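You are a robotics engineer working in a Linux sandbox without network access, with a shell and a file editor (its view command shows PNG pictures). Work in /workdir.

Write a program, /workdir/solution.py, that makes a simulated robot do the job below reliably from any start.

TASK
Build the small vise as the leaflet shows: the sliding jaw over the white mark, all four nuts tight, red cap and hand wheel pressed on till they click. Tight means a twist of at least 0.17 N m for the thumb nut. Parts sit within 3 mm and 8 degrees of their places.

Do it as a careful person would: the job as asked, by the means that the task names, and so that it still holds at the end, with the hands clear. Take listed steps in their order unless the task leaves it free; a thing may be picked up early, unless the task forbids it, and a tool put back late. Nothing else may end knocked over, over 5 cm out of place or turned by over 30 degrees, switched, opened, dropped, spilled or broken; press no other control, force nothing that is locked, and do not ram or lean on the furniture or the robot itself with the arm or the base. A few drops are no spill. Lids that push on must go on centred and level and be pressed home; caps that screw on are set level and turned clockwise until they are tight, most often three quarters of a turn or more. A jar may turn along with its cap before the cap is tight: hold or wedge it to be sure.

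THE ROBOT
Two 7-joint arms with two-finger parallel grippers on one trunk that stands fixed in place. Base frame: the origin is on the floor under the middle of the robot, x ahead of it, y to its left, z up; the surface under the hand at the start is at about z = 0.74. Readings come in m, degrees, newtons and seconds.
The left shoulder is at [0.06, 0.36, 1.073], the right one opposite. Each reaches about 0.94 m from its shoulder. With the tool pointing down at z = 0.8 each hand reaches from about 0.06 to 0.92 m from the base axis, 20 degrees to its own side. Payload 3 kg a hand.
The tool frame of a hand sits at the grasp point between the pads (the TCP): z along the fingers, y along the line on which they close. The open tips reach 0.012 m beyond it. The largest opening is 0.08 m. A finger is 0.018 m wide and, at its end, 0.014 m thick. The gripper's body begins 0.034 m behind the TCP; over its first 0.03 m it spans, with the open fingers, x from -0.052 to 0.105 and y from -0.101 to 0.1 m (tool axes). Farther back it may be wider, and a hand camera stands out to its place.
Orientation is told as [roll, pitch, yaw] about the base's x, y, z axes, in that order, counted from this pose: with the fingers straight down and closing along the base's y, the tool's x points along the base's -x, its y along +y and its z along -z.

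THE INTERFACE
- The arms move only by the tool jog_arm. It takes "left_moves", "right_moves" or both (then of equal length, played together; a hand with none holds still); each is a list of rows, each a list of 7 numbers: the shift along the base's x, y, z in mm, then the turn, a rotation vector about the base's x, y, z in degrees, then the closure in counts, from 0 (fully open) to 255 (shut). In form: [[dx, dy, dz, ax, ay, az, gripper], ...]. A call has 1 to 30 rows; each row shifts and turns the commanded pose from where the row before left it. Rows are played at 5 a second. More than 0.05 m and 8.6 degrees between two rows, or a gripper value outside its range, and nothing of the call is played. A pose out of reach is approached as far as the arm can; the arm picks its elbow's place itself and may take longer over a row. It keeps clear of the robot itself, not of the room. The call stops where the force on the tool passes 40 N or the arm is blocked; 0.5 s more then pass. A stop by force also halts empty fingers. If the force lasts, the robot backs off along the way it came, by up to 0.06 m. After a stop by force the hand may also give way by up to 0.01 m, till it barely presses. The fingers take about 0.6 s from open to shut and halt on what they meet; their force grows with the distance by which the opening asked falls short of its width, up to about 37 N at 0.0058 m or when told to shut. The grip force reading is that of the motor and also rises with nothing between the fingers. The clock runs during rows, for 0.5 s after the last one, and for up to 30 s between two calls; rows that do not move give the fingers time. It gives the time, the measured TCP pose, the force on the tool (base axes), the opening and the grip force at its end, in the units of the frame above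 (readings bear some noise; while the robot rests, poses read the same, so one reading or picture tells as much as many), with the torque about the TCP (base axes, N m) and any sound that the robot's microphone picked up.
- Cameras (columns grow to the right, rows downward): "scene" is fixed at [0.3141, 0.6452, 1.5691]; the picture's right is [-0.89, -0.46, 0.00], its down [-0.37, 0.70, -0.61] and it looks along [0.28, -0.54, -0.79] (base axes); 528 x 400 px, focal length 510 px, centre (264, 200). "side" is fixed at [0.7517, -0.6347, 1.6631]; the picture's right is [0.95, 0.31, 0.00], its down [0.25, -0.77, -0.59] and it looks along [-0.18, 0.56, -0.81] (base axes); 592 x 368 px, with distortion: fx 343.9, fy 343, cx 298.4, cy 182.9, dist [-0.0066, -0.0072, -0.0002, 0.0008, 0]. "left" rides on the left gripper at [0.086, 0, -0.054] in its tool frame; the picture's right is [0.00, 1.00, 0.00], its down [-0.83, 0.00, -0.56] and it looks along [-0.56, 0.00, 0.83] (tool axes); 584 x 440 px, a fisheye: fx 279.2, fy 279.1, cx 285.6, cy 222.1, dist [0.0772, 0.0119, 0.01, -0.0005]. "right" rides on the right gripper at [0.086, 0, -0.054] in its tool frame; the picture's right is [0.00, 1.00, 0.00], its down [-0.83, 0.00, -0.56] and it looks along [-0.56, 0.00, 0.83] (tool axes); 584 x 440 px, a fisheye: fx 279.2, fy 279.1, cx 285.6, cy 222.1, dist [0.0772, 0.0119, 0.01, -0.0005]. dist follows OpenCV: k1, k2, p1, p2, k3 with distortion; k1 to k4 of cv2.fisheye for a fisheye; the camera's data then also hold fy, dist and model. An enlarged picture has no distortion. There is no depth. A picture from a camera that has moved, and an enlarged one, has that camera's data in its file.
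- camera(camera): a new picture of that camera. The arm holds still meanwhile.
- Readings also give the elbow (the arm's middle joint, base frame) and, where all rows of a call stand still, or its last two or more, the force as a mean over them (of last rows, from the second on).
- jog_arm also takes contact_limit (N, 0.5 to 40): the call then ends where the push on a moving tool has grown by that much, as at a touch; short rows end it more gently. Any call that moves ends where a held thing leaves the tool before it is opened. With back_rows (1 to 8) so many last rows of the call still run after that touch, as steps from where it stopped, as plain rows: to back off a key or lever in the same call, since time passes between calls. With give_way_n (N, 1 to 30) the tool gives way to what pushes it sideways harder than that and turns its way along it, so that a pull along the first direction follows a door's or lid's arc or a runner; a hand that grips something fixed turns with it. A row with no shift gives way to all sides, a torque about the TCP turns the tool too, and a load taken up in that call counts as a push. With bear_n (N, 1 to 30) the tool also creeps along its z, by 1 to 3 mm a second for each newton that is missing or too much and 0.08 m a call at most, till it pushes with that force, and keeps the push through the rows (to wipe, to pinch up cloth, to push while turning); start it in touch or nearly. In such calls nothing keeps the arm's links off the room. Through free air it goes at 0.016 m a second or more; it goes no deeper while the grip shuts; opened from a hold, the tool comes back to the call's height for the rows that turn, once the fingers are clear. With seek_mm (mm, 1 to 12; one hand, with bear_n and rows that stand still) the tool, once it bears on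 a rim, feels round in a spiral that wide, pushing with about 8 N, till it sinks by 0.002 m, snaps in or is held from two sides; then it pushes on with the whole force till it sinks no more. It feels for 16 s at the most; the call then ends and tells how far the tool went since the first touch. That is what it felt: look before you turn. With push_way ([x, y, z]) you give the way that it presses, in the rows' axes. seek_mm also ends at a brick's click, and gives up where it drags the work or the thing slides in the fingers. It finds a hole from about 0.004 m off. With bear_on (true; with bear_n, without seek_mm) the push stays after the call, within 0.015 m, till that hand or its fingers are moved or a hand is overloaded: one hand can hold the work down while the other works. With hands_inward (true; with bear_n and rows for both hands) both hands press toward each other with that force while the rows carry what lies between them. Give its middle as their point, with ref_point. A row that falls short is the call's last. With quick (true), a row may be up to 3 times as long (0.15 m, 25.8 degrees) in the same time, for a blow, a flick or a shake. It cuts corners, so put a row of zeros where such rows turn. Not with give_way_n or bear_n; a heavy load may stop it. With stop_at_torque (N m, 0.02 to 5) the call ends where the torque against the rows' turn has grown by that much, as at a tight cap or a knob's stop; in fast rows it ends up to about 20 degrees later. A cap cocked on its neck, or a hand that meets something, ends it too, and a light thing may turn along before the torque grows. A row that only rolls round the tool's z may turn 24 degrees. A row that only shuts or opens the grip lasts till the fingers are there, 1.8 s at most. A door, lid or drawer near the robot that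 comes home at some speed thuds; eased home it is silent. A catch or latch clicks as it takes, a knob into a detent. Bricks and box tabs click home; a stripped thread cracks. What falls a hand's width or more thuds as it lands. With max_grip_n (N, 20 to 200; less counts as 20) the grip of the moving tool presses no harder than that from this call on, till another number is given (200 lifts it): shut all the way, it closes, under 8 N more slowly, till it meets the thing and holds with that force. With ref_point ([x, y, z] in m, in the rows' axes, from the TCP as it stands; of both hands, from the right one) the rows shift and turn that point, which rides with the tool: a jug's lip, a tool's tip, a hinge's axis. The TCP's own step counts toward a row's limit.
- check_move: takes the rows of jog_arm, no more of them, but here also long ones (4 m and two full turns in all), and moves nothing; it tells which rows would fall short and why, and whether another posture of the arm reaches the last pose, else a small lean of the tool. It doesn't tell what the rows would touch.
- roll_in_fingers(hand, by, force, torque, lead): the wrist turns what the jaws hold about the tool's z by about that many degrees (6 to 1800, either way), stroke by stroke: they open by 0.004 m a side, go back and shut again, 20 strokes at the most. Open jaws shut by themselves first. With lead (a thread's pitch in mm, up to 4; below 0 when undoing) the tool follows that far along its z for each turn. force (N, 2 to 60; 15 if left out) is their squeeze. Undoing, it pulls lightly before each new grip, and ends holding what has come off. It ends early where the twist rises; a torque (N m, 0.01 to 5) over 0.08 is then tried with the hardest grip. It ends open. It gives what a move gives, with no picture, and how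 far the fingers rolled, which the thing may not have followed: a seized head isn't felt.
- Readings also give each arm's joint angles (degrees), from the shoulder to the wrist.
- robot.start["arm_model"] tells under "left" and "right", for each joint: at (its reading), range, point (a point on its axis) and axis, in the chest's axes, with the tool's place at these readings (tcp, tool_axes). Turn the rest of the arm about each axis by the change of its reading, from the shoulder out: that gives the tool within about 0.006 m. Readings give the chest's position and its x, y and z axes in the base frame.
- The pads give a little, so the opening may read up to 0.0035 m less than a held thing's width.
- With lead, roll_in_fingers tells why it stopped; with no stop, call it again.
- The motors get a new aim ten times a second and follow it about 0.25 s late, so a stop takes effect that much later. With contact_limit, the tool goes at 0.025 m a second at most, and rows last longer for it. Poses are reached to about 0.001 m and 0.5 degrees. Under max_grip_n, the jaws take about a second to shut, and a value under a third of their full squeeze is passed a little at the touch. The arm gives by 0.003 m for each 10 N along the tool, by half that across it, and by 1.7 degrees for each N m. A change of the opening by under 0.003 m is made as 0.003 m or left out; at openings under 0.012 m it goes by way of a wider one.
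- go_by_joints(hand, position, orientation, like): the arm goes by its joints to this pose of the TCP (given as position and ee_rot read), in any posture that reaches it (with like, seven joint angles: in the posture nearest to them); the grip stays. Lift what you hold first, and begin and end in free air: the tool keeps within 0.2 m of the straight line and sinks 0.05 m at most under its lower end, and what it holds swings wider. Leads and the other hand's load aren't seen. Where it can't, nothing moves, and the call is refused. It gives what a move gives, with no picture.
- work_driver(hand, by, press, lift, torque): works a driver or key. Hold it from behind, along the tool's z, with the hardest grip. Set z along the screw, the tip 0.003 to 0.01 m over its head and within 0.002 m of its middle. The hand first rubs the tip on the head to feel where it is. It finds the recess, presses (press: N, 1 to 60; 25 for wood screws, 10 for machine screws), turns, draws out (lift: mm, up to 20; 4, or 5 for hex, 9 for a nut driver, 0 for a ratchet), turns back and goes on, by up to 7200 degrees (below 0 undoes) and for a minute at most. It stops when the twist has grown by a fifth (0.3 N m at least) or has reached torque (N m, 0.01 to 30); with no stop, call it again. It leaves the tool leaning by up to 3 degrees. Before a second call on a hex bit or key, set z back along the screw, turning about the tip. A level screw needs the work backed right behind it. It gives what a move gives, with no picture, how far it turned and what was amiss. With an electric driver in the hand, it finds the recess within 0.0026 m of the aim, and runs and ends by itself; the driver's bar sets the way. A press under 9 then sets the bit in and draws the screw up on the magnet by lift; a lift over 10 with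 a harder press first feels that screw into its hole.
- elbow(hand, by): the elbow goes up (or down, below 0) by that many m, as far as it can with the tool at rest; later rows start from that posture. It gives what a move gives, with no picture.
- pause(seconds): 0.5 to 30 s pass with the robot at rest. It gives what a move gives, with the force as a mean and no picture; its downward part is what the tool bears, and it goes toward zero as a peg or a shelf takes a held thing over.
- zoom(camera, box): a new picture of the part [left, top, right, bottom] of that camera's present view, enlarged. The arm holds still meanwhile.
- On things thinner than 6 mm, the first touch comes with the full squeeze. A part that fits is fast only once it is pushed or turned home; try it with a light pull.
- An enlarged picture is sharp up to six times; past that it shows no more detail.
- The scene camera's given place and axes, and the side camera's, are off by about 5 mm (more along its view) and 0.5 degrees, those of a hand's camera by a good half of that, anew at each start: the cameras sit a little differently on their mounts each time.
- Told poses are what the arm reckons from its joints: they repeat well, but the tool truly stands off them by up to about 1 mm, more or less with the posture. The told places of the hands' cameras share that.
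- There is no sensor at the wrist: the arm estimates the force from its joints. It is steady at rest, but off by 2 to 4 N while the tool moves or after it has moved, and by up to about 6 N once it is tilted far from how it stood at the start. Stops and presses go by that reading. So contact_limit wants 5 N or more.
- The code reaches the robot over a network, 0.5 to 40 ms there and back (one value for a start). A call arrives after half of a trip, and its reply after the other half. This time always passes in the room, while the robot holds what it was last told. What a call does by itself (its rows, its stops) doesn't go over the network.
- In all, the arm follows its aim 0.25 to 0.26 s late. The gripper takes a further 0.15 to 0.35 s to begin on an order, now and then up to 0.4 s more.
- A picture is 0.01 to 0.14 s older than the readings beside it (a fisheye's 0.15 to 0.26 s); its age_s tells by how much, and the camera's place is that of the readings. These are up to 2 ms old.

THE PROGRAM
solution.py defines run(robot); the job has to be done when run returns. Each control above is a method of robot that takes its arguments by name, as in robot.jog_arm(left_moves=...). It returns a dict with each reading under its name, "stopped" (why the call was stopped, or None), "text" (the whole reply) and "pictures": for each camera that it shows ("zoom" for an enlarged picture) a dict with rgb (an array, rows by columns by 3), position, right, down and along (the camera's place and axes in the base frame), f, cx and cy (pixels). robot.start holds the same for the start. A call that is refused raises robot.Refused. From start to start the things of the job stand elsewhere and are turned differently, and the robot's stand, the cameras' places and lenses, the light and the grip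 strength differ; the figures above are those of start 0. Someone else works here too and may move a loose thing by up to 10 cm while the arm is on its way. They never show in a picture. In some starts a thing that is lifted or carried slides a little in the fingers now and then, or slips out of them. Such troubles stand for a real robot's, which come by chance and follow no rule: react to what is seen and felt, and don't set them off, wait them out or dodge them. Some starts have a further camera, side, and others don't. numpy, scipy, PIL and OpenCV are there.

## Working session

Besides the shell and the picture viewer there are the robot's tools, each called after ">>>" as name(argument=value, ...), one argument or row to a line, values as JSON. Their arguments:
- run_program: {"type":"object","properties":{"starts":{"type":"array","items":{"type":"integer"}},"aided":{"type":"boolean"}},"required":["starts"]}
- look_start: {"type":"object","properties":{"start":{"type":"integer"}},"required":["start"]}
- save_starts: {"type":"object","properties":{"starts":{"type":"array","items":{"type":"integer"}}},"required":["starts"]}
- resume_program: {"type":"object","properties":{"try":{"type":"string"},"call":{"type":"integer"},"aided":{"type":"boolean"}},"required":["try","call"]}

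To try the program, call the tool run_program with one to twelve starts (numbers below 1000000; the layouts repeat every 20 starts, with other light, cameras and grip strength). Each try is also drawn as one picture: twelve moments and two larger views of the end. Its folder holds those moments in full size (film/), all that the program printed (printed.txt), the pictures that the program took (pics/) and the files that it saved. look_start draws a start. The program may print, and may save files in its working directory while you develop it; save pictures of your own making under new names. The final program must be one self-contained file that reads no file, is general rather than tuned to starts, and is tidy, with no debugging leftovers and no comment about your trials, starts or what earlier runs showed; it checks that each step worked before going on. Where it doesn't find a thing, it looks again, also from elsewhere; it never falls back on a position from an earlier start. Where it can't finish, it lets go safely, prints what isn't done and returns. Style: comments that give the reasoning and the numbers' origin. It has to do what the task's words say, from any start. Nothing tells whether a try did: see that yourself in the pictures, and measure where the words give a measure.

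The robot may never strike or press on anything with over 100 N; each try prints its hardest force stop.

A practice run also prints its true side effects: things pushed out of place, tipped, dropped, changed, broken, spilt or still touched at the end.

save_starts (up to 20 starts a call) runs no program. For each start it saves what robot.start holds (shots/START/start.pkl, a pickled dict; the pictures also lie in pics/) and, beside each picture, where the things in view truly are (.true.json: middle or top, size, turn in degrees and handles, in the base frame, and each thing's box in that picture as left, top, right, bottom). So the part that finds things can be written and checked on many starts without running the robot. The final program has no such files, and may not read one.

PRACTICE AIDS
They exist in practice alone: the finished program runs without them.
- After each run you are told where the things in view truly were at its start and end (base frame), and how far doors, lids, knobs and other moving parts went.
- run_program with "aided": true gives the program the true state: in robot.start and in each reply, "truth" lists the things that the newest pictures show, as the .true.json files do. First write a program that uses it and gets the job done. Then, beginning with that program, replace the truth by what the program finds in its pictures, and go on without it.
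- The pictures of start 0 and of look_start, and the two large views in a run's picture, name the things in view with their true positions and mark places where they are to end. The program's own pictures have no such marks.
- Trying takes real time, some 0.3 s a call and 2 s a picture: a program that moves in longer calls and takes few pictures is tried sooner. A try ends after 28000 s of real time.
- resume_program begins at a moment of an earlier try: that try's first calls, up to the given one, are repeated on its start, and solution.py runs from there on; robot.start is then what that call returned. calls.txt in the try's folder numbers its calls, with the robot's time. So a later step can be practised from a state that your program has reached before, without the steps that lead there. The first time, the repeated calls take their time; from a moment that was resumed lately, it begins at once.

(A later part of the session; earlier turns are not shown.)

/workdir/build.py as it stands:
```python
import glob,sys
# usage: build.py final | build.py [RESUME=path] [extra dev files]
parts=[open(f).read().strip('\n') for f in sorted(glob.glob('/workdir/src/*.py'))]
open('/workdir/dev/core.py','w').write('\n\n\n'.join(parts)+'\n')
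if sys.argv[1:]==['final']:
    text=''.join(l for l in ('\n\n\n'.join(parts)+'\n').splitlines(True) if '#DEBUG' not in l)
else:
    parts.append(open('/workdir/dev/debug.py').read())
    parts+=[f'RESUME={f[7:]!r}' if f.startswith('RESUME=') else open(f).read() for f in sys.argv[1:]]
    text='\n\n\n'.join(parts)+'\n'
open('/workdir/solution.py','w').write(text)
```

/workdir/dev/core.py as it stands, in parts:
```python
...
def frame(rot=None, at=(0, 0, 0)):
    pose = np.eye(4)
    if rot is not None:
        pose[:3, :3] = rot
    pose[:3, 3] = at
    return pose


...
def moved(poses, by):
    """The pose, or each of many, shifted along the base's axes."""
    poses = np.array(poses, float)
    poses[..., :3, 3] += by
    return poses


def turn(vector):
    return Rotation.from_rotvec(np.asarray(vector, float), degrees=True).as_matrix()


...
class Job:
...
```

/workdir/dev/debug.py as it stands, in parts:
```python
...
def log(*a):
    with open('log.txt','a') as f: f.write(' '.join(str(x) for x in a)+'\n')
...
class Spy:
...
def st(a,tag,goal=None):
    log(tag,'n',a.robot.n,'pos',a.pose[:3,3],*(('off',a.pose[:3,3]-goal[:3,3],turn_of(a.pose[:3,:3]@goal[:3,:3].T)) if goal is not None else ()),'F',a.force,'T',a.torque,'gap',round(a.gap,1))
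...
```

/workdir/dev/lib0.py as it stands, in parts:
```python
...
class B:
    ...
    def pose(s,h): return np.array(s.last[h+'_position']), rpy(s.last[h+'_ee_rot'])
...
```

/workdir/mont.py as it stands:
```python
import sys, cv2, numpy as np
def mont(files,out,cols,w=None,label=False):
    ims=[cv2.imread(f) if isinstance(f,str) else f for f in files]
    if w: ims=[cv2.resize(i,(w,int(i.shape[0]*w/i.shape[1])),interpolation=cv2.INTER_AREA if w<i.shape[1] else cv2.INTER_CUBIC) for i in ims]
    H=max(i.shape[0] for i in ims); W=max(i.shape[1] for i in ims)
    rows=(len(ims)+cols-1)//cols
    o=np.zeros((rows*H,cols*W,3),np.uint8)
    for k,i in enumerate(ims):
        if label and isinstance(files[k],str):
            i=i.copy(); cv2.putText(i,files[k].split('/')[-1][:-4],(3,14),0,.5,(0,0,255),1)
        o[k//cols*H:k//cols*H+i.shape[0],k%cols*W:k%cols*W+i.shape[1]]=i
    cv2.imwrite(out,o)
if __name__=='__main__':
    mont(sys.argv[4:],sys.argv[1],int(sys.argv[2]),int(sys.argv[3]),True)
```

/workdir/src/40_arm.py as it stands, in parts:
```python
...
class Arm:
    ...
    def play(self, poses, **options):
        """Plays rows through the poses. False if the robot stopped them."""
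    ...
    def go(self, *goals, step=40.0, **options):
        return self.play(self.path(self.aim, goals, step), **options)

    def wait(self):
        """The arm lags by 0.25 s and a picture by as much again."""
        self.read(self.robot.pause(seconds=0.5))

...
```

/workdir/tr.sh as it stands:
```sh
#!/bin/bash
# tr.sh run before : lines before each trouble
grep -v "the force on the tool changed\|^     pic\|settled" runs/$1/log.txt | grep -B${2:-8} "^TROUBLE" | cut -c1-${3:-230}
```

```bash
cd /workdir && ls runs/020_start0 | grep -v "^d[0-9]\|^state" ; ls runs | tail -30; grep -v "the force on the tool changed\|^     pic\|settled" runs/020_start0/log.txt | cut -c1-200 | sed -n 141,260p
```

```text
calls.txt
film
film.png
log.txt
pics
printed.txt
solution.py
survey323.pkl
survey58.pkl
016_start3
016_start4
016_start5
016_start6
016_start7
016_start8
016_start9
017_start10
017_start11
017_start12
017_start13
017_start14
017_start15
017_start16
017_start17
017_start18
017_start19
018_start0
018_start11
018_start2
018_start3
019_start11
020_start0
020_start11
020_start12
020_start2
020_start3
020_start4
020_start5
020_start6
  gripped n 369 pos [752.1 277.3 800.5] F [ 1.3 -1.   2.2] T [0.19 0.23 0.12] gap 11.6
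   in hand [-0.05  0.1  -0.57] r[0.13 0.39 0.16] 0.69 [0.7, 0.7, 0.67]
   vise [ 0.53 -0.26  1.51] r[0.23 0.   0.05] [0.58, 0.58, 0.32] z 740.3
   in hand [ 0.01  0.02 -0.04] r[ 0.02  0.02 -0.01] 0.71 [0.7, 0.71, 0.69]
   vise [-0.22  0.23 -0.25] r[ 0.06 -0.05 -0.  ] [0.58, 0.58, 0.58] z 740.1
  lined up n 378 pos [647.1  -8.4 839.3] off [-0.18  0.46  0.45] [ 0.19  0.25 -0.06] F [ 0.  -1.5 -2.1] T [-0.05  0.16  0.27] gap 11.6
  advanced n 380 pos [646.9  -8.6 813.2] off [-0.34  0.34  1.85] [-0.07 -0.09 -0.11] F [-0.9 -2.  -2.6] T [-0.14  0.27  0.14] gap 11.6
   vise [-0.15 -0.15  0.13] r[-0.1  -0.02  0.03] [0.59, 0.59, 0.57] z 740.2
   check [ 0.13 -0.23  1.07] tilt 0.7 [0.71, 0.71, 0.71, 0.71]
STEP 8 sliding jaw call 386 real 2008 sim 1344
 move right sliding jaw final cost 0.3 w 42 hold [-1.  0. 24.] pick [468.87 222.96 780.43] 0 put [646.   -8.1 806.2] 0
   inspect sliding jaw moved [ 0.66 -0.39  0.25] axis 0.7 up 0.3 share 0.71
 move right sliding jaw final cost 0.3 w 42 hold [-1.  0. 24.] pick [469.53 222.54 780.27] 0 put [646.   -8.1 806.2] 0
  gripped n 398 pos [469.2 222.2 781. ] F [0.8 1.7 0.9] T [-0.12  0.12 -0.07] gap 42.1
   in hand [ 0.16 -0.08 -0.26] r[0.01 0.3  0.13] 0.74 [0.75, 0.74, 0.67]
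   vise [-0.41 -0.35 -0.21] r[-0.05 -0.    0.12] [0.49, 0.49, 0.2] z 740.0
   host [-0.02 -0.37  0.08] r[0.02 0.   0.04] 0.63
   in hand [ 0.02 -0.   -0.  ] r[-0.03  0.   -0.03] 0.76 [0.76, 0.68, 0.38]
   vise [0.44 0.03 0.27] r[-0.01 -0.01  0.04] [0.51, 0.51, 0.51] z 740.3
   host [0.11 0.   0.02] r[ 0.01 -0.   -0.18] 0.6
  lined up n 407 pos [646.1  -7.3 848.1] off [-0.03  0.35 -0.24] [-0.05  0.06  0.1 ] F [ 1.   1.4 -0.3] T [-0.02  0.06 -0.02] gap 42.1
  advanced n 409 pos [646.   -7.6 807.1] off [-0.12  0.06  0.26] [ 0.27 -0.19  0.  ] F [-0.3  0.7  5.2] T [ 0.19  0.05 -0.07] gap 42.1
   vise [-0.19 -0.01 -0.01] r[-0.09  0.03 -0.01] [0.59, 0.59, 0.29] z 740.2
   check [ 0.42 -0.16  0.26] tilt 0.4 [0.72, 0.72, 0.71, 0.2]
STEP 9 cap call 415 real 2077 sim 1398
 move right cap final cost 1.6 w 22 hold [ 0.  0. 16.] pick [ 553.86 -382.41  773.42] 1 put [647.11  -8.39 828.34] 0
   inspect cap moved [-0.58 -0.64 -0.74] axis 0.8 up 0.6 share 0.84
 move right cap final cost 2.0 w 22 hold [ 0.  0. 16.] pick [ 553.62 -383.1   772.26] 0 put [647.11  -8.39 828.34] 0
  gripped n 425 pos [ 553.4 -383.5  772.1] F [1.6 1.1 1.1] T [-0.15  0.23  0.06] gap 20.5
   in hand [-0.77 -0.09  0.03] r[-0.16 -0.89  0.  ] 0.66 [0.65, 0.67, 0.34]
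   vise [-0.01 -0.12  0.09] r[-0.03  0.07 -0.  ] [0.56, 0.56, 0.53] z 740.3
   host [ 0.03 -0.33  0.03] r[ 0. -0. -0.] 0.41
   in hand [-0.1   0.01  0.09] r[-0.06 -0.14 -0.  ] 0.7 [0.65, 0.69, 0.7]
   vise [0.07 0.16 0.05] r[ 0.01 -0.1   0.08] [0.58, 0.58, 0.58] z 740.4
   host [ 0.05  0.14 -0.  ] r[-0.  0. -0.] 0.24
  lined up n 434 pos [646.3  -9.4 840. ] off [ 0.03 -0.23  0.01] [-0.16  0.02 -0.15] F [1.4 3.2 2.9] T [-0.27  0.14  0.05] gap 20.5
  advanced n 436 pos [646.7  -8.9 829.8] off [0.42 0.26 1.31] [ 0.01 -0.25  0.35] F [0.6 2.2 2.9] T [-0.08  0.07 -0.12] gap 20.5
  press n 438 pos [646.9  -8.8 829.7] off [ 0.2  0.1 -0.1] [ 0.08 -0.06 -0.  ] F [0.6 1.3 5.1] T [-0.05  0.06 -0.1 ] gap 20.5
  press n 440 pos [646.8  -8.7 829.6] off [ 0.1  0.2 -0.2] [ 0.1 -0.2  0. ] F [0.7 1.3 8.5] T [-0.07  0.07 -0.11] gap 20.5
  press n 442 pos [647.   -8.7 829.5] off [ 0.3  0.2 -0.3] [ 0.17 -0.26  0.  ] F [-0.6  0.3 12.1] T [-0.07  0.09 -0.11] gap 20.5
  press n 444 pos [647.2  -8.6 829.5] off [ 0.5  0.3 -0.3] [ 0.17 -0.26  0.  ] F [-2.7 -0.9 15.9] T [-0.09  0.1  -0.1 ] gap 20.5
   # 445 jog_arm heard: snap  
  press n 446 pos [646.8  -8.6 828.3] off [ 0.1  0.3 -1.5] [ 0.17 -0.26 -0.1 ] F [-4.6 -0.8 18.8] T [-0.17  0.14 -0.11] gap 20.5
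   vise [-0.31 -0.61 -0.63] r[-0.09  0.2  -0.2 ] [0.53, 0.53, 0.48] z 739.8
   check [-0.04  1.27  0.9 ] tilt 0.7 [0.72, 0.71, 0.71, 0.17]
STEP 10 face call 453 real 2151 sim 1450
 move right face final cost 2.6 w 12 hold [ 6.  0. 27.] pick [559.9  183.04 784.23] 1 put [712.12 -60.5  825.96] 0
   inspect face moved [-0.05 -0.22 -0.34] axis 0.3 up 0.4 share 0.63
 move right face final cost 2.6 w 12 hold [ 6.  0. 27.] pick [560.34 183.03 783.08] 0 put [712.12 -60.5  825.96] 0
  gripped n 463 pos [559.9 182.9 783.8] F [0.4 2.4 2.1] T [-0.15  0.02  0.  ] gap 11.6
   in hand [ 0.15 -0.04 -0.39] r[-0.21 -0.08 -0.16] 0.52 [0.45, 0.5, 0.5]
   vise [0.89 0.89 0.76] r[-0.02 -0.17  0.19] [0.49, 0.49, 0.49] z 740.5
   host [0.03 0.03 0.16] r[-0.06 -0.08  0.06] 0.8
   in hand [ 0.05 -0.01 -0.03] r[-0.26  0.03  0.01] 0.54 [0.55, 0.54, 0.51]
   vise [ 0.01  0.04 -0.03] r[ 0.04  0.01 -0.09] [0.55, 0.55, 0.51] z 740.5
   host [-0.02  0.06  0.14] r[-0.05 -0.06  0.05] 0.74
  lined up n 472 pos [711.  -61.2 841.3] off [ 0.19 -0.03 -0.37] [0.08 0.15 0.13] F [-0.2  1.   2. ] T [-0.07 -0.11 -0.07] gap 11.6
  advanced n 474 pos [711.  -60.9 838.8] off [ 0.16  0.2  11.63] [ 0.05 -0.21  0.12] F [1.1 1.8 2.2] T [-0.17  0.04 -0.04] gap 11.6
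   # 475 jog_arm the right tool went since the first touch: [0.0007, 0.0006, -0.014] | stopped in row 5 (right hand): it sank and bears again, or is held from two sides; the commanded pose is now the 
  advanced n 477 pos [711.9 -60.1 824.4] off [ 1.06  1.   -2.77] [ 0.13 -0.27  0.02] F [3.9 3.9 0.1] T [-0.1  -0.03 -0.03] gap 11.6
   vise [-0.1  -0.48 -0.5 ] r[ 0.14 -0.06 -0.09] [0.6, 0.6, 0.6] z 740.0
   check [0.1  0.2  0.25] tilt 0.2 [0.7, 0.67, 0.39, 0.46]
STEP 11 face call 483 real 2207 sim 1494
 move left face final cost 5.4 w 56 hold [ 5.  0. 27.] pick [586.61 115.02 784.6 ] 0 put [666.83 -23.42 826.09] 0
   inspect face moved [0.18 0.36 0.18] axis 0.4 up 0.4 share 0.61
 move left face final cost 5.3 w 56 hold [ 5.  0. 27.] pick [587.52 114.63 783.07] 0 put [666.83 -23.42 826.09] 0
  gripped n 494 pos [587.4 114.6 784.2] F [ 0.8 -1.7  0.4] T [0.19 0.12 0.35] gap 55.6
   in hand [-0.22  0.07 -0.59] r[ 0.1  -0.38 -0.3 ] 0.64 [0.64, 0.62, 0.64]
   vise [1.34 0.07 1.15] r[ 0.07 -0.35 -0.  ] [0.52, 0.52, 0.1] z 741.1
   host [ 0.48 -0.77 -0.68] r[ 0.03 -0.2  -0.07] 0.68
   in hand [-0.92  0.03  0.7 ] r[0.04 0.67 0.01] 0.66 [0.67, 0.59, 0.68]
   vise [-0.6  -0.45 -0.19] r[-0.19  0.1   0.02] [0.55, 0.55, 0.19] z 740.9
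   host [ 0.06  0.02 -0.1 ] r[-0.05 -0.14  0.02] 0.69
  lined up n 503 pos [664.8 -23.  842.1] off [-0.62  0.14 -0.05] [ 0.13  0.23 -0.02] F [ 0.3 -1.8 -0.6] T [0.14 0.32 0.31] gap 55.6
  advanced n 505 pos [665.6 -23.1 824.9] off [ 0.15  0.03 -2.75] [ 0.    0.08 -0.02] F [ 0.5 -2.  -0.3] T [0.07 0.09 0.07] gap 55.6
   vise [0.96 0.36 0.2 ] r[ 0.08  0.37 -0.08] [0.57, 0.57, 0.57] z 741.1
   check [-0.    0.36  0.03] tilt 1.0 [0.57, 0.57, 0.22, 0.2]
STEP 12 wheel call 511 real 2251 sim 1540
 move right wheel final cost 1.5 w 53 hold [ 0.  0. 19.] pick [ 631.99 -384.48  776.01] 0 put [555.57  64.25 776.11] 0
   inspect wheel moved [ 0.47 -2.   -0.87] axis 0.6 up 89.6 share 0.56
 move right wheel final cost 1.6 w 53 hold [ 0.  0. 19.] pick [ 632.46 -386.48  775.2 ] 0 put [555.57  64.25 776.11] 0
  gripped n 522 pos [ 632.9 -385.7  775.8] F [0.1 1.4 1.8] T [-0.11  0.08 -0.08] gap 52.6
   in hand [-0.05 -0.06  0.35] r[ 0.    0.07 -0.09] 0.52 [0.45, 0.49, 0.5]
   vise [-2.59  0.18 -0.39] r[ 0.06 -0.11 -0.19] [0.29, 0.41, 0.39] z 740.8
   in hand [-0.16  0.01  0.18] r[-0.   -0.11 -0.06] 0.58 [0.56, 0.58, 0.58]
   vise [-0.88  0.25 -0.62] r[-0.06 -0.01 -1.04] [0.42, 0.18, 0.3] z 740.1
  lined up n 531 pos [550.1  71.1 776.7] off [-0.31 -0.95  0.17] [-0.16 -0.08  0.07] F [-0.8  1.2  1.5] T [-0.03  0.08 -0.03] gap 52.6
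  advanced n 533 pos [550.5  71.1 776.7] off [-9.89  7.37  0.18] [-0.16 -0.08  0.07] F [-0.1  2.3  1.5] T [-0.13 -0.02 -0.08] gap 52.6
   # 534 jog_arm the right tool went since the first touch: [0.0066, -0.0073, 0.0007] | stopped in row 5 (right hand): it sank and bears again, or is held from two sides; the commanded pose is now the
  advanced n 536 pos [557.5  64.  777.4] off [-2.89  0.27  0.88] [0.15 0.44 0.48] F [-1.3  2.   1.7] T [-0.08  0.03 -0.02] gap 52.6
  press n 538 pos [557.6  63.8 777.4] off [ 0.1 -0.2  0. ] [0.06 0.08 0.2 ] F [-4.6  4.3  1.9] T [-0.12  0.01 -0.01] gap 52.6
  press n 540 pos [557.6  63.6 777.4] off [ 0.1 -0.4  0. ] [0.06 0.08 0.3 ] F [-6.1  7.3  1.6] T [-0.12 -0.01  0.01] gap 52.6
  press n 542 pos [557.7  63.7 777.4] off [ 0.2 -0.3  0. ] [0.05 0.22 0.3 ] F [-8.9  7.6  2.4] T [-0.14  0.   -0.03] gap 52.6
  press n 544 pos [557.6  63.7 777.3] off [ 0.1 -0.3 -0.1] [0.05 0.22 0.3 ] F [-12.6   9.4   3.2] T [-0.14 -0.02 -0.07] gap 52.6
  press n 546 pos [557.7  63.6 777.1] off [ 0.2 -0.4 -0.3] [ 0.  -0.   0.2] F [-16.    9.2   3.7] T [ 0.03  0.08 -0.08] gap 52.6
   # 547 jog_arm heard: snap  
  press n 548 pos [558.2  62.7 777.5] off [ 0.7 -1.3  0.1] [ 0.08 -0.06  0.5 ] F [-17.   10.4   4.1] T [-0.04  0.13 -0.16] gap 52.6
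   vise [ 0.11  0.31 -0.23] r[ 0.1  -0.02  1.1 ] [0.56, 0.57, 0.56] z 739.9
   check [-0.94 -0.76  1.31] tilt 0.3 [0.6, 0.58, 0.62, 0.16]
END 0 real 2365 sim 1617
```

```bash
cd /workdir && ./tr.sh 020_start5 9 200; echo ======; ./tr.sh 020_start6 7 200
```

```text
  advanced n 134 pos [530.8  99.8 803.7] off [-0.5   0.5   1.05] [-0.16  0.05  0.28] F [-0.1 -0.8 -1.5] T [-0.02 -0.12 -0.14] gap 31.7
   vise [ 0.05 -0.25  0.84] r[-0.23 -0.    0.31] [0.57, 0.57, 0.45] z 740.1
   check [-0.19  0.92  0.98] tilt 0.3 [0.59, 0.6, 0.63, 0.57]
STEP 3 nut call 140 real 356 sim 185
 move left nut final cost 0.5 w 24 hold [ 0.  0. 17.] pick [ 348.52 -243.12  773.64] 1 put [389.65   5.52 834.82] 0
   inspect nut moved [ 0.24 -1.03 -1.64] axis 0.5 up 0.5 share 0.7
 move left nut final cost 0.8 w 24 hold [ 0.  0. 17.] pick [ 348.71 -243.64  772.78] 0 put [389.65   5.52 834.82] 0
  gripped n 150 pos [ 349.1 -243.9  773.3] F [-0.2 -0.3  2. ] T [ 0.03 -0.19 -0.1 ] gap 23.4
   # 152 jog_arm heard: thud | stopped in row 7 (left hand): the held thing left the tool; the commanded pose is now the measured one  
TROUBLE nut the arm was stopped on its way call 152
--
STEP 5 nut call 284 real 1040 sim 796
  untwist False : [-25.1, -28.4, 1.2, 142.4, 0.3, 66.2, -24.0]
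left_elbow: [
 move left nut REGRASP cost 21.5 w 24 hold [ 0.   -5.   -3.66] pick [ 290.25 -298.83  758.9 ] 31 put [522.82 -47.18 758.43] 50
   inspect nut moved [-0.47  2.23  0.85] axis 4.0 up 178.1 share 0.45
 move left nut REGRASP cost 20.8 w 24 hold [ 0.   -5.   -3.66] pick [ 291.05 -299.47  758.5 ] 30 put [522.82 -47.18 758.43] 50
  gripped n 297 pos [ 291.5 -299.2  758.4] F [-0.5 -0.2  3.5] T [ 0.13 -0.07  0.07] gap 22.7
  set down n 300 pos [522.9 -47.6 761.5] F [0.5 1.4 1.7] T [0.   0.16 0.01] gap 22.7
   inspect nut moved [-12.65  -8.8   -4.23] axis 161.3 up 100.6 share 0.08
TROUBLE nut it is no longer where it was seen call 306
STEP 5 nut call 309 real 1098 sim 866
SURVEY bed[455  65 780]/0/0.75 fittings board[ 457 -228  748]/0/0.95 jaw board[408 315 748]/0/0.84 nut[ 452 -106  749]/179/0.70 nut[514 -62 751]/46/0.68 cap[ 506 -326  748]/0/0.76 face[583 373 754]/2/
 move left nut final cost 4.6 w 24 hold [ 0.  0. 19.] pick [510.4  -69.77 759.38] 46 put [542.41  75.76 821.41] 0
   inspect nut moved [-0.04 -0.34 -1.44] axis 0.4 up 45.3 share 0.43
 move left nut final cost 5.0 w 24 hold [ 0.  0. 19.] pick [510.32 -70.31 758.35] 47 put [542.41  75.76 821.41] 0
TROUBLE nut the fingers met something call 369
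--
   vise [ 0.45 -0.1   0.43] r[ 0.18 -0.17  0.02] [0.54, 0.54, 0.55] z 740.5
   check [-0.59 -0.97 -1.59] tilt 0.6 [0.6, 0.66, 0.5, 0.22]
STEP 6 nut call 460 real 1484 sim 1177
 move left nut REGRASP cost 22.1 w 24 hold [ 0.   -5.   -3.66] pick [ 457.76 -106.4   759.53] 31 put [450.   -88.93 759.66] 40
   inspect nut moved [ 3.37 -0.08  1.05] axis 3.0 up 177.8 share 0.48
 move left nut REGRASP cost 22.4 w 24 hold [ 0.   -5.   -3.66] pick [ 456.74 -105.87  758.56] 30 put [450.   -88.93 759.66] 40
  gripped n 470 pos [ 456.9 -105.7  757.5] F [-2.2 -0.6  1.7] T [ 0.08 -0.26 -0.09] gap 24.0
  set down n 473 pos [450.3 -89.5 763.2] F [-0.8  1.2 -0.8] T [0.02 0.04 0.04] gap 24.0
   inspect nut moved [ -6.14 -10.13  -1.94] axis 41.3 up 87.8 share 0.07
TROUBLE nut it is no longer where it was seen call 479
======
   vise [1.11 0.23 0.99] r[-0.1  -0.03 -0.01] [0.67, 0.67, 0.41] z 740.6
   in hand [-0.64 -0.2  -0.24] r[ 0.1  -1.17 -0.05] 0.32 [0.21, 0.33, 0.28]
   vise [ 0.11  0.05 -0.2 ] r[-0.   -0.09  0.02] [0.7, 0.7, 0.39] z 740.4
  lined up n 78 pos [ 503.  -211.5  800.1] off [-0.44  0.52 -0.22] [ 0.09  0.24 -0.31] F [ 2.3  0.5 -0.3] T [0.04 0.26 0.17] gap 11.5
  advanced n 80 pos [ 504.5 -211.8  781.6] off [ 1.08  0.22 -1.22] [ 0.11  0.14 -0.01] F [ 3.4 -1.1  1.5] T [ 0.07  0.   -0.06] gap 11.5
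   vise [-0.12 -0.11  0.1 ] r[-0.03  0.1   0.02] [0.74, 0.74, 0.51] z 740.5
   check [-0.1   0.22  0.27] tilt 0.3 [0.23, 0.21, 0.16, 0.23]
TROUBLE spindle it does not sit in its place call 86
STEP 0 spindle call 87 real 288 sim 112
SURVEY bed[ 548 -200  779]/0/0.68 fittings board[ 490 -429  748]/0/0.87 jaw board[475 122 748]/0/0.72 nut[ 351 -394  748]/1/0.73 nut[ 393 -465  764]/2/0.69 nut[ 604 -335  750]/22/0.64 cap[ 480 -403  7
TROUBLE spindle it is not in sight call 139
STEP 0 spindle call 139 real 416 sim 140
SURVEY bed[ 548 -200  779]/0/0.68 fittings board[ 491 -428  749]/0/0.87 jaw board[475 122 748]/0/0.69 nut[ 351 -393  748]/1/0.73 nut[ 393 -465  764]/2/0.70 nut[ 605 -335  750]/21/0.64 cap[ 480 -403  7
TROUBLE spindle it is not in sight call 191
```

```bash
cd /workdir && for s in 3 4; do echo "== $s"; grep -n "shut on nothing" runs/020_start$s/log.txt | head -2 | cut -c1-200; n=$(grep -n "shut on nothing" runs/020_start$s/log.txt | head -1 | cut -d: -f1); sed -n "$((n-14)),$((n+3))p" runs/020_start$s/log.txt | cut -c1-220; done; echo; grep -h -A1 "lined up" runs/020_start*/log.txt | grep -B1 "gap 2[34]\.\|gap 22\.[5-9]" | grep advanced | cut -c1-170
```

```text
== 3
165:   # 336 roll_in_fingers fingers rolled: 150.0 | strokes: 2 | stopped: the grip shut on nothing  
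 move right nut final cost 0.6 w 24 hold [ 0.  0. 17.] pick [ 772.69 -227.34  759.54] 1 put [ 650.88 -171.89  819.17] 0
   inspect nut moved [ 1.43 -0.02 -4.07] axis 0.8 up 0.2 share 0.69
     pic 26
   settled True [ 773.29 -227.83  739.8 ] r[  0.12   0.13 155.99]
 move right nut final cost 0.7 w 24 hold [ 0.  0. 17.] pick [ 773.32 -227.81  756.8 ] 0 put [ 650.88 -171.89  819.17] 0
  gripped n 324 pos [ 773.5 -228.6  757.3] F [ 0.3 -2.   1.5] T [0.23 0.11 0.04] gap 24.1
   in hand [ 0.09 -0.04 -0.29] r[0.25 0.25 0.  ] 0.72 [0.47, 0.73, 0.71]
   vise [ 0.8   0.75 -0.22] r[-0.1  -0.2  -0.15] [0.55, 0.54, 0.54] z 740.3
     pic 27
   in hand [-0.    0.01 -0.  ] r[ 0.09 -0.02 -0.  ] 0.7 [0.46, 0.69, 0.7]
   vise [ 0.16 -0.06  0.05] r[ 0.04 -0.09 -0.06] [0.6, 0.6, 0.61] z 740.3
     pic 28
  lined up n 333 pos [ 651.4 -172.5  822.5] off [0.9  0.25 0.09] [ 0.21  0.18 -0.16] F [ 0.  -1.7  0.3] T [0.19 0.16 0.02] gap 24.1
  advanced n 335 pos [ 651.1 -172.6  820.8] off [0.6  0.17 1.19] [ 0.04 -0.36  0.34] F [-1.2  0.   7.6] T [0.08 0.12 0.08] gap 23.5
   # 336 roll_in_fingers fingers rolled: 150.0 | strokes: 2 | stopped: the grip shut on nothing  
  rolled 5.3 n 336 pos [ 650.8 -171.7  817.9] off [0.08 1.01 4.71] [-0.28  0.29 30.22] F [ 0.  -0.4  1.2] T [0.06 0.09 0.08] gap 0.0
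   # 338 roll_in_fingers fingers rolled: 0.0 | strokes: 0 | stopped: the jaws are shut, and hold nothing  
  rolled 5.3 n 338 pos [ 650.9 -173.   817.8] off [ 0.18 -0.29  4.61] [-0.06  0.31  0.02] F [ 0.5 -0.8  1. ] T [0.04 0.18 0.05] gap 0.0
== 4
148:   # 258 roll_in_fingers fingers rolled: 210.0 | strokes: 2 | stopped: the grip shut on nothing  
   inspect nut moved [-0.41 -0.31 -0.34] axis 0.8 up 0.8 share 0.71
     pic 24
   settled True [349.27 -40.74 739.77] r[ 0.2   0.01 20.59]
 move left nut final cost 0.7 w 24 hold [ 0.  0. 17.] pick [349.28 -40.8  756.77] 0 put [ 458.54 -118.23  819.44] 0
  gripped n 246 pos [349.6 -41.1 757.3] F [ 0.7  1.7 -0.8] T [-0.14 -0.03  0.07] gap 23.8
   in hand [-0.66  0.13 -0.86] r[0.17 0.17 0.  ] 0.64 [0.63, 0.64, 0.58]
   vise [-2.1   0.74 -0.22] r[-0.41 -0.   -0.82] [0.54, 0.54, 0.53] z 740.8
     pic 25
   in hand [ 0.13 -0.01 -0.11] r[ 0.1   0.15 -0.  ] 0.61 [0.59, 0.61, 0.46]
   vise [ 0.11  0.18 -0.08] r[ 0.08 -0.09 -0.03] [0.52, 0.52, 0.52] z 740.8
     pic 26
  lined up n 255 pos [ 457.4 -115.7  821.9] off [-0.69 -0.07  0.1 ] [-0.05  0.01  0.18] F [ 0.4  0.2 -1.4] T [ 0.07 -0.09  0.03] gap 23.8
   # 256 jog_arm stopped in row 3 (left hand): the force on the tool changed by as much as was asked; the commanded pose now lies on the row's line, as far along as the tool got  
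  advanced n 257 pos [ 458.  -115.6  819.9] off [-0.09  0.03  0.9 ] [-0.05  0.01  0.18] F [-0.8  0.4  0.2] T [ 0.08 -0.26  0.03] gap 24.1
   # 258 roll_in_fingers fingers rolled: 210.0 | strokes: 2 | stopped: the grip shut on nothing  
  rolled 5.1 n 258 pos [ 458.4 -114.5  816.9] off [0.15 1.23 3.66] [ -0.14  -0.43 -30.97] F [ 0.2  0.8 -1.3] T [-0.1  -0.04  0.06] gap 0.0
   # 260 roll_in_fingers fingers rolled: 0.0 | strokes: 0 | stopped: the jaws are shut, and hold nothing  
  rolled 5.1 n 260 pos [ 458.3 -115.6  817.9] off [0.05 0.13 4.66] [-0.08  0.18 -0.07] F [-0.2  1.  -1. ] T [-0.12 -0.24 -0.01] gap 0.0

  advanced n 252 pos [568.7 -17.2 821.8] off [ 0.07 -0.26  0.44] [ 0.15 -0.16  0.  ] F [-1.8  0.4  7.6] T [-0.16 -0.01 -0.17] gap 23.2
  advanced n 464 pos [725.2 -68.5 820.1] off [0.   0.07 0.39] [ 0.27 -0.1  -0.02] F [-1.5  0.1  8.4] T [ 0.12 -0.01  0.15] gap 23.3
  advanced n 335 pos [ 651.1 -172.6  820.8] off [0.6  0.17 1.19] [ 0.04 -0.36  0.34] F [-1.2  0.   7.6] T [0.08 0.12 0.08] gap 23.5
```

```bash
cd /workdir && head -c 1500 runs/020_start3/calls.txt; echo; grep -n roll runs/020_start3/calls.txt | head -20 | cut -c1-250; cat runs/020_start3/printed.txt | tail -20 | cut -c1-600
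```

```text
1 2.6 s jog_arm
2 4.9 s jog_arm
3 5.6 s jog_arm
4 6.6 s pause
5 6.6 s zoom
6 7.5 s jog_arm
7 8.5 s pause
8 8.5 s zoom
9 8.6 s zoom
10 8.6 s zoom
11 8.6 s zoom
12 8.6 s zoom
13 8.7 s zoom
14 11.2 s jog_arm
15 12.2 s pause
16 12.2 s zoom
17 12.2 s zoom
18 12.3 s zoom
19 12.3 s zoom
20 12.3 s zoom
21 12.3 s zoom
22 14.5 s jog_arm
23 15.5 s pause
24 15.5 s zoom
25 15.5 s zoom
26 15.5 s zoom
27 15.6 s zoom
28 15.6 s zoom
29 15.6 s zoom
30 17.8 s jog_arm
31 18.5 s jog_arm
32 19.5 s pause
33 19.5 s zoom
34 20.4 s jog_arm
35 21.4 s pause
36 21.4 s zoom
37 21.4 s zoom
38 21.4 s zoom
39 21.4 s zoom
40 21.5 s zoom
41 21.5 s zoom
42 24.8 s jog_arm
43 25.8 s pause
44 25.8 s zoom
45 25.8 s zoom
46 25.9 s zoom
47 25.9 s zoom
48 25.9 s zoom
49 25.9 s zoom
50 28.8 s jog_arm
51 29.8 s pause
52 29.9 s zoom
53 29.9 s zoom
54 29.9 s zoom
55 29.9 s zoom
56 29.9 s zoom
57 30.0 s zoom
58 32.9 s jog_arm
59 68.4 s jog_arm
60 69.1 s jog_arm
61 70.1 s pause
62 70.1 s zoom
63 72.3 s jog_arm
64 73.8 s jog_arm
65 77.1 s jog_arm
66 78.1 s pause
67 79.0 s jog_arm
68 80.0 s pause
69 81.5 s jog_arm
70 86.1 s jog_arm
71 87.1 s pause
72 87.1 s zoom
73 88.3 s jog_arm
74 89.3 s pause
75 89.3 s zoom
76 90.5 s jog_arm
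77 91.5 s pause
78 94.6 s jog_arm
79 95.6 s pause
80 97.0 s jog_arm
81 98.5 s jog_arm
82 99.6 s jog_arm
83 101.1 s jog_arm
84 102.1 s pause
85 102.2 s zoom
86 107.8 s jog_arm
87 108.6 s jog_arm
88 109.6 s pause
89 109.6 s zoom
90 111.6 s jog_arm
91 112.7 s jog_arm
92 116.0 s jog_arm
93 117.0 s pause
94
164:164 287.3 s roll_in_fingers
166:166 354.1 s roll_in_fingers
168:168 406.0 s roll_in_fingers
199:199 516.5 s roll_in_fingers
201:201 583.8 s roll_in_fingers
203:203 625.9 s roll_in_fingers
234:234 732.0 s roll_in_fingers
236:236 794.7 s roll_in_fingers
238:238 843.5 s roll_in_fingers
336:336 982.9 s roll_in_fingers
338:338 986.2 s roll_in_fingers
340:340 989.0 s roll_in_fingers
342:342 991.7 s roll_in_fingers
344:344 994.4 s roll_in_fingers
nut: the fingers did not close on it
nut: it does not get tight
nut: no hand can take it and fit it
Not done: nut, saddle, sliding jaw, cap, face, face, wheel
```

```bash
cd /workdir && for f in runs/020_start*/log.txt runs/01[89]_start*/log.txt; do awk -v f=$f '/^STEP/{k=$3; st=$2} k=="nut" && /lined up/{l=$0} k=="nut" && /advanced/{a=$0; first=1} k=="nut" && /roll_in_fingers/ && first{first=0; sub(/.*off/,"",l); sub(/ T .*/,"",l); sub(/.*off/,"",a); sub(/ T .*/,"",a); r=$0; sub(/.*rolled:/,"",r); print substr(f,6,11), st, "|", a, "|", substr(r,1,50)}' $f; done
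```

```text
020_start0/ 3 |  [-0.36  0.02 -0.14] [-0.09 -0.26  0.06] F [-0.1  2.2  1.7] |  1020.0 | strokes: 7  
020_start0/ 4 |  [ 0.2  -0.    0.46] [ 0.18 -0.27 -0.09] F [0.5 1.8 1.3] |  861.0 | strokes: 7  
020_start0/ 5 |  [0.12 0.03 0.  ] [ 0.04 -0.16  0.31] F [1.3 2.2 0.8] |  1040.0 | strokes: 7  
020_start0/ 6 |  [0.08 0.08 0.2 ] [-0.11 -0.15 -0.31] F [ 0.9 -1.2  1.7] |  1080.0 | strokes: 7  
020_start11 3 |  [ 0.22  0.31 -0.09] [-0.2  -0.11  0.08] F [ 0.8 -0.2  0. ] |  1080.0 | strokes: 7  
020_start11 4 |  [-0.44  0.31  0.57] [-0.07  0.15  0.24] F [-1.1  0.   2.5] |  1050.0 | strokes: 7  
020_start11 5 |  [ 0.07 -0.26  0.44] [ 0.15 -0.16  0.  ] F [-1.8  0.4  7.6] |  1080.0 | strokes: 7  
020_start11 6 |  [-0.15 -0.08  0.21] [-0.11  0.05  0.39] F [ 0.8 -0.2  0.5] |  1080.0 | strokes: 7  
020_start12 3 |  [ 0.29  0.39 -0.03] [ 0.04 -0.02 -0.3 ] F [-2.   2.   0.8] |  1050.0 | strokes: 7  
020_start12 4 |  [0.24 0.09 1.54] [ 0.26 -0.13  0.27] F [-1.   2.4 -0.5] |  1070.0 | strokes: 7  
020_start2/ 3 |  [ 0.15 -0.12  0.42] [-0.08 -0.12  0.19] F [-0.2  0.7  0.5] |  1070.0 | strokes: 7  
020_start2/ 4 |  [ 0.26 -0.03  0.37] [-0.17  0.01  0.02] F [-1.4  1.8  1.9] |  1050.0 | strokes: 7  
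020_start2/ 5 |  [0.   0.07 0.39] [ 0.27 -0.1  -0.02] F [-1.5  0.1  8.4] |  1050.0 | strokes: 7  
020_start3/ 3 |  [0.45 0.54 0.02] [ 0.38  0.02 -0.06] F [-0.9  1.1  1.1] |  1020.0 | strokes: 7  
020_start3/ 4 |  [-0.28 -0.4  -0.2 ] [-0.27  0.03 -0.24] F [-1.6 -3.3  1. ] |  1030.0 | strokes: 7  
020_start3/ 5 |  [ 0.42  0.23 -0.12] [-0.07  0.33  0.06] F [-0.5 -0.4  0.2] |  1060.0 | strokes: 7  
020_start3/ 6 |  [0.6  0.17 1.19] [ 0.04 -0.36  0.34] F [-1.2  0.   7.6] |  150.0 | strokes: 2 | stopped: the grip shut on no
020_start4/ 3 |  [-0.18 -0.28  0.67] [0.05 0.04 0.15] F [ 0.5 -0.3  1.5] |  1060.0 | strokes: 7  
020_start4/ 4 |  [0.34 0.55 0.3 ] [ 0.05 -0.2  -0.  ] F [-0.8 -0.3  0.3] |  1060.0 | strokes: 7  
020_start4/ 5 |  [-0.09  0.03  0.9 ] [-0.05  0.01  0.18] F [-0.8  0.4  0.2] |  210.0 | strokes: 2 | stopped: the grip shut on no
020_start5/ 3 |  [0.01 0.46 1.55] [-0.25 -0.12  0.22] F [ 1.4 -0.2  1. ] |  1060.0 | strokes: 7  
020_start5/ 4 |  [0.04 0.49 0.05] [ 0.08 -0.04  0.01] F [0.  0.  2.1] |  1080.0 | strokes: 7  
020_start5/ 5 |  [-0.16  0.79  0.74] [-0.04 -0.06  0.38] F [-3.9  1.6  2.5] |  1080.0 | strokes: 7  
020_start5/ 6 |  [0.05 0.6  0.27] [ 0.   -0.11  0.03] F [ 2.5  2.5 -0.4] |  1050.0 | strokes: 7  
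018_start0/ 3 |  [ 0.66  0.34 -0.34] [ 0.21 -0.    0.06] F [0.2 3.1 0.1] |  1020.0 | strokes: 7  
018_start0/ 4 |  [-0.17 -0.34  0.35] [ 0.1  -0.31 -0.04] F [-0.5  2.1  1.5] |  1040.0 | strokes: 7  
018_start11 3 |  [0.01 0.45 0.38] [ 0.2  -0.18 -0.26] F [-0.7  1.3  0.6] |  1050.0 | strokes: 7  
018_start2/ 3 |  [0.04 0.09 0.47] [-0.22 -0.25  0.09] F [-1.1  0.4 -0.4] |  1070.0 | strokes: 7  
018_start3/ 3 |  [-0.4  -0.25  0.22] [ 0.07 -0.08 -0.17] F [-0.3  0.1 -0.1] |  1020.0 | strokes: 7  
```

```bash
cd /workdir && ls runs/020_start3/state*.pkl runs/020_start4/state*.pkl | tr '\n' ' '; cat > dev/n1.py <<'EOF'
def run(robot):
    robot = Spy(robot); job = Job(robot)
    arm = [a for a in job.arms if 22 < a.gap < 25][0]
    arm.opening = 0
    j7 = lambda: [l for l in arm.text.splitlines() if l.startswith(arm.side+'_joint')]
    arm.wait(); st(arm, 'begin'); log(j7())
    base = arm.pose.copy()
    def pull():
        here = arm.pose.copy(); arm.aim = here
        arm.go(moved(here, 3*Z), step=1); arm.wait(); st(arm, '   pulled', here)
        arm.go(here, step=1); arm.wait()
    pull()
    for k in range(5):
        arm.play([arm.aim @ frame(turn(a*Z)) for a in (0,6,12,18,24,30)], bear_n=4)
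        arm.wait(); st(arm, f'turned {30*k+30}', base)
        pull()
    log(j7())
EOF
python build.py dev/n1.py
```

```text
runs/020_start3/state112.pkl runs/020_start3/state142.pkl runs/020_start3/state177.pkl runs/020_start3/state212.pkl runs/020_start3/state247.pkl runs/020_start3/state262.pkl runs/020_start3/state350.pkl runs/020_start3/state85.pkl runs/020_start4/state112.pkl runs/020_start4/state141.pkl runs/020_start4/state176.pkl runs/020_start4/state211.pkl runs/020_start4/state273.pkl runs/020_start4/state329.pkl runs/020_start4/state85.pkl 
```

>>> resume_program(
  try="020_start4",
  call=257,
)

```text
start 4: the program ran to its end; ended at 747 s after 35 calls; force stops 0; side effects: sv nut0 is still touched; picture: runs/021_start4/film.png
truly, at the start (base frame, m): blue vise bed middle [0.472, -0.03, 0.779], turned -81.0 degrees; vise spindle middle [0.569, 0.275, 0.77], turned -176.0 degrees; bronze saddle middle [0.48, 0.298, 0.789], turned -90.0 degrees; fixed jaw middle [0.421, 0.361, 0.771], turned 81.0 degrees; sliding jaw middle [0.388, 0.265, 0.771], turned -175.0 degrees; spindle keep middle [0.405, 0.179, 0.763], turned -86.0 degrees; copper jaw face middle [0.509, 0.371, 0.768], turned 44.0 degrees; copper jaw face middle [0.489, 0.242, 0.768], turned 77.0 degrees; thumb nut middle [0.613, -0.208, 0.75], turned -28.0 degrees; thumb nut middle [0.335, -0.322, 0.752], turned -81.0 degrees; thumb nut middle [0.489, -0.236, 0.763], turned -162.0 degrees; thumb nut middle [0.412, -0.321, 0.763], turned 117.0 degrees; retaining cap middle [0.578, -0.258, 0.763], turned 180.0 degrees; hand wheel middle [0.555, -0.33, 0.774], turned -76.0 degrees; jaw board middle [0.469, 0.268, 0.754], turned -86.0 degrees; yellow polishing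 cloth middle [0.53, 0.487, 0.759], its own corners [[0.665, 0.47, 0.741], [0.541, 0.446, 0.741], [0.42, 0.561, 0.741], [0.503, 0.431, 0.742]], 21% lying open
truly, at the end (base frame, m): blue vise bed middle [0.472, -0.03, 0.779], turned -81.0 degrees; vise spindle middle [0.475, -0.055, 0.775], turned -171.0 degrees; bronze saddle middle [0.48, 0.298, 0.789], turned -90.0 degrees; fixed jaw middle [0.46, 0.048, 0.797], turned -81.0 degrees; sliding jaw middle [0.388, 0.265, 0.771], turned -175.0 degrees; spindle keep middle [0.485, -0.113, 0.789], turned -81.0 degrees; copper jaw face middle [0.509, 0.371, 0.768], turned 44.0 degrees; copper jaw face middle [0.489, 0.242, 0.768], turned 77.0 degrees; thumb nut middle [0.455, -0.113, 0.81], turned -97.0 degrees; thumb nut middle [0.335, -0.322, 0.752], turned -81.0 degrees; thumb nut middle [0.433, 0.049, 0.819], turned -139.0 degrees; thumb nut middle [0.485, 0.057, 0.819], turned 151.0 degrees; retaining cap middle [0.578, -0.258, 0.763], turned 180.0 degrees; hand wheel middle [0.555, -0.33, 0.774], turned -52.0 degrees; fittings board middle [0.474, -0.291, 0.748], turned -89.0 degrees; blue work t-shirt middle [0.523, -0.553, 0.793], its own corners (two of the hem, then the upper outer ends) [[0.441, -0.536, 0.742], [0.465, -0.534, 0.741], [0.446, -0.59, 0.763], [0.438, -0.565, 0.741]], the middle of its top edge [0.551, -0.562, 0.841], 10% lying open
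```

```bash
cd /workdir && cut -c1-220 runs/021_start4/log.txt; cat runs/021_start4/printed.txt | tail -5
```

```text
begin n 1 pos [ 458.4 -115.7  819.8] F [-0.5  0.3  0.3] T [ 0.1  -0.24  0.01] gap 24.1
['left_joint angles: [35.9, 34.2, 14.4, 111.3, -14.0, 35.8, -7.3]']
   pulled n 3 pos [ 458.1 -115.4  822.7] off [-0.3  0.3  2.9] [0. 0. 0.] F [-0.1  0.1 -1.2] T [ 0.   -0.16 -0.11] gap 24.1
turned 30 n 7 pos [ 458.2 -116.3  819.8] off [-0.2 -0.6  0. ] [  0.13  -0.19 -30.2 ] F [-1.  -0.7  4. ] T [-0.08 -0.05  0.11] gap 24.1
   pulled n 9 pos [ 457.7 -115.9  819.6] off [-0.5  0.4 -0.2] [ 0.22  0.17 -0.  ] F [-0.9  1.5 -1.5] T [-0.12 -0.1   0.09] gap 24.1
turned 60 n 13 pos [ 458.1 -116.3  819.6] off [-0.3 -0.6 -0.2] [  0.25  -0.56 -60.1 ] F [-1.5 -0.6  3.7] T [ 0.09 -0.17  0.16] gap 24.1
   pulled n 15 pos [ 458.1 -115.9  820.7] off [0.  0.4 1.1] [0.14 0.02 0.  ] F [-1.  -0.4 -0.1] T [ 0.08 -0.31  0.13] gap 24.1
turned 90 n 19 pos [ 457.7 -116.   819.7] off [-0.7 -0.3 -0.1] [  0.81  -0.68 -90.1 ] F [ 0.1 -0.2  2.3] T [-0.16 -0.2   0.05] gap 24.1
   pulled n 21 pos [ 457.6 -115.9  820.5] off [-0.1  0.1  0.8] [0.09 0.04 0.  ] F [ 0.4  0.  -0.7] T [-0.14 -0.2   0.04] gap 24.1
turned 120 n 25 pos [ 457.7 -116.1  819.5] off [-0.7 -0.4 -0.3] [   1.21   -0.6  -120.09] F [-0.8  1.5  2.6] T [ 0.01 -0.05 -0.01] gap 24.1
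   pulled n 27 pos [ 458.1 -115.4  819.7] off [0.4 0.7 0.2] [ 0.01  0.1  -0.  ] F [ 0.1  0.8 -1.1] T [-0.05 -0.09 -0.02] gap 24.1
turned 150 n 31 pos [ 458.1 -115.7  819.7] off [-0.3  0.  -0.1] [   1.59   -0.48 -150.19] F [-1.4  1.9  3.7] T [ 0.01 -0.34  0.12] gap 24.1
   pulled n 33 pos [ 457.8 -115.7  820.4] off [-0.3  0.   0.7] [-0.08  0.06  0.1 ] F [-1.6  0.1 -1.6] T [ 0.01 -0.38  0.09] gap 24.1
['left_joint angles: [11.3, 42.9, 40.9, 109.3, -41.7, 43.0, -140.3]']
```

```bash
cd /workdir && python mont.py pics/m.png 2 700 runs/020_start4/d025_sight.jpg runs/020_start4/d026_sight.jpg runs/020_start3/d027_sight.jpg runs/020_start3/d028_sight.jpg
```

```text
(no output)
```

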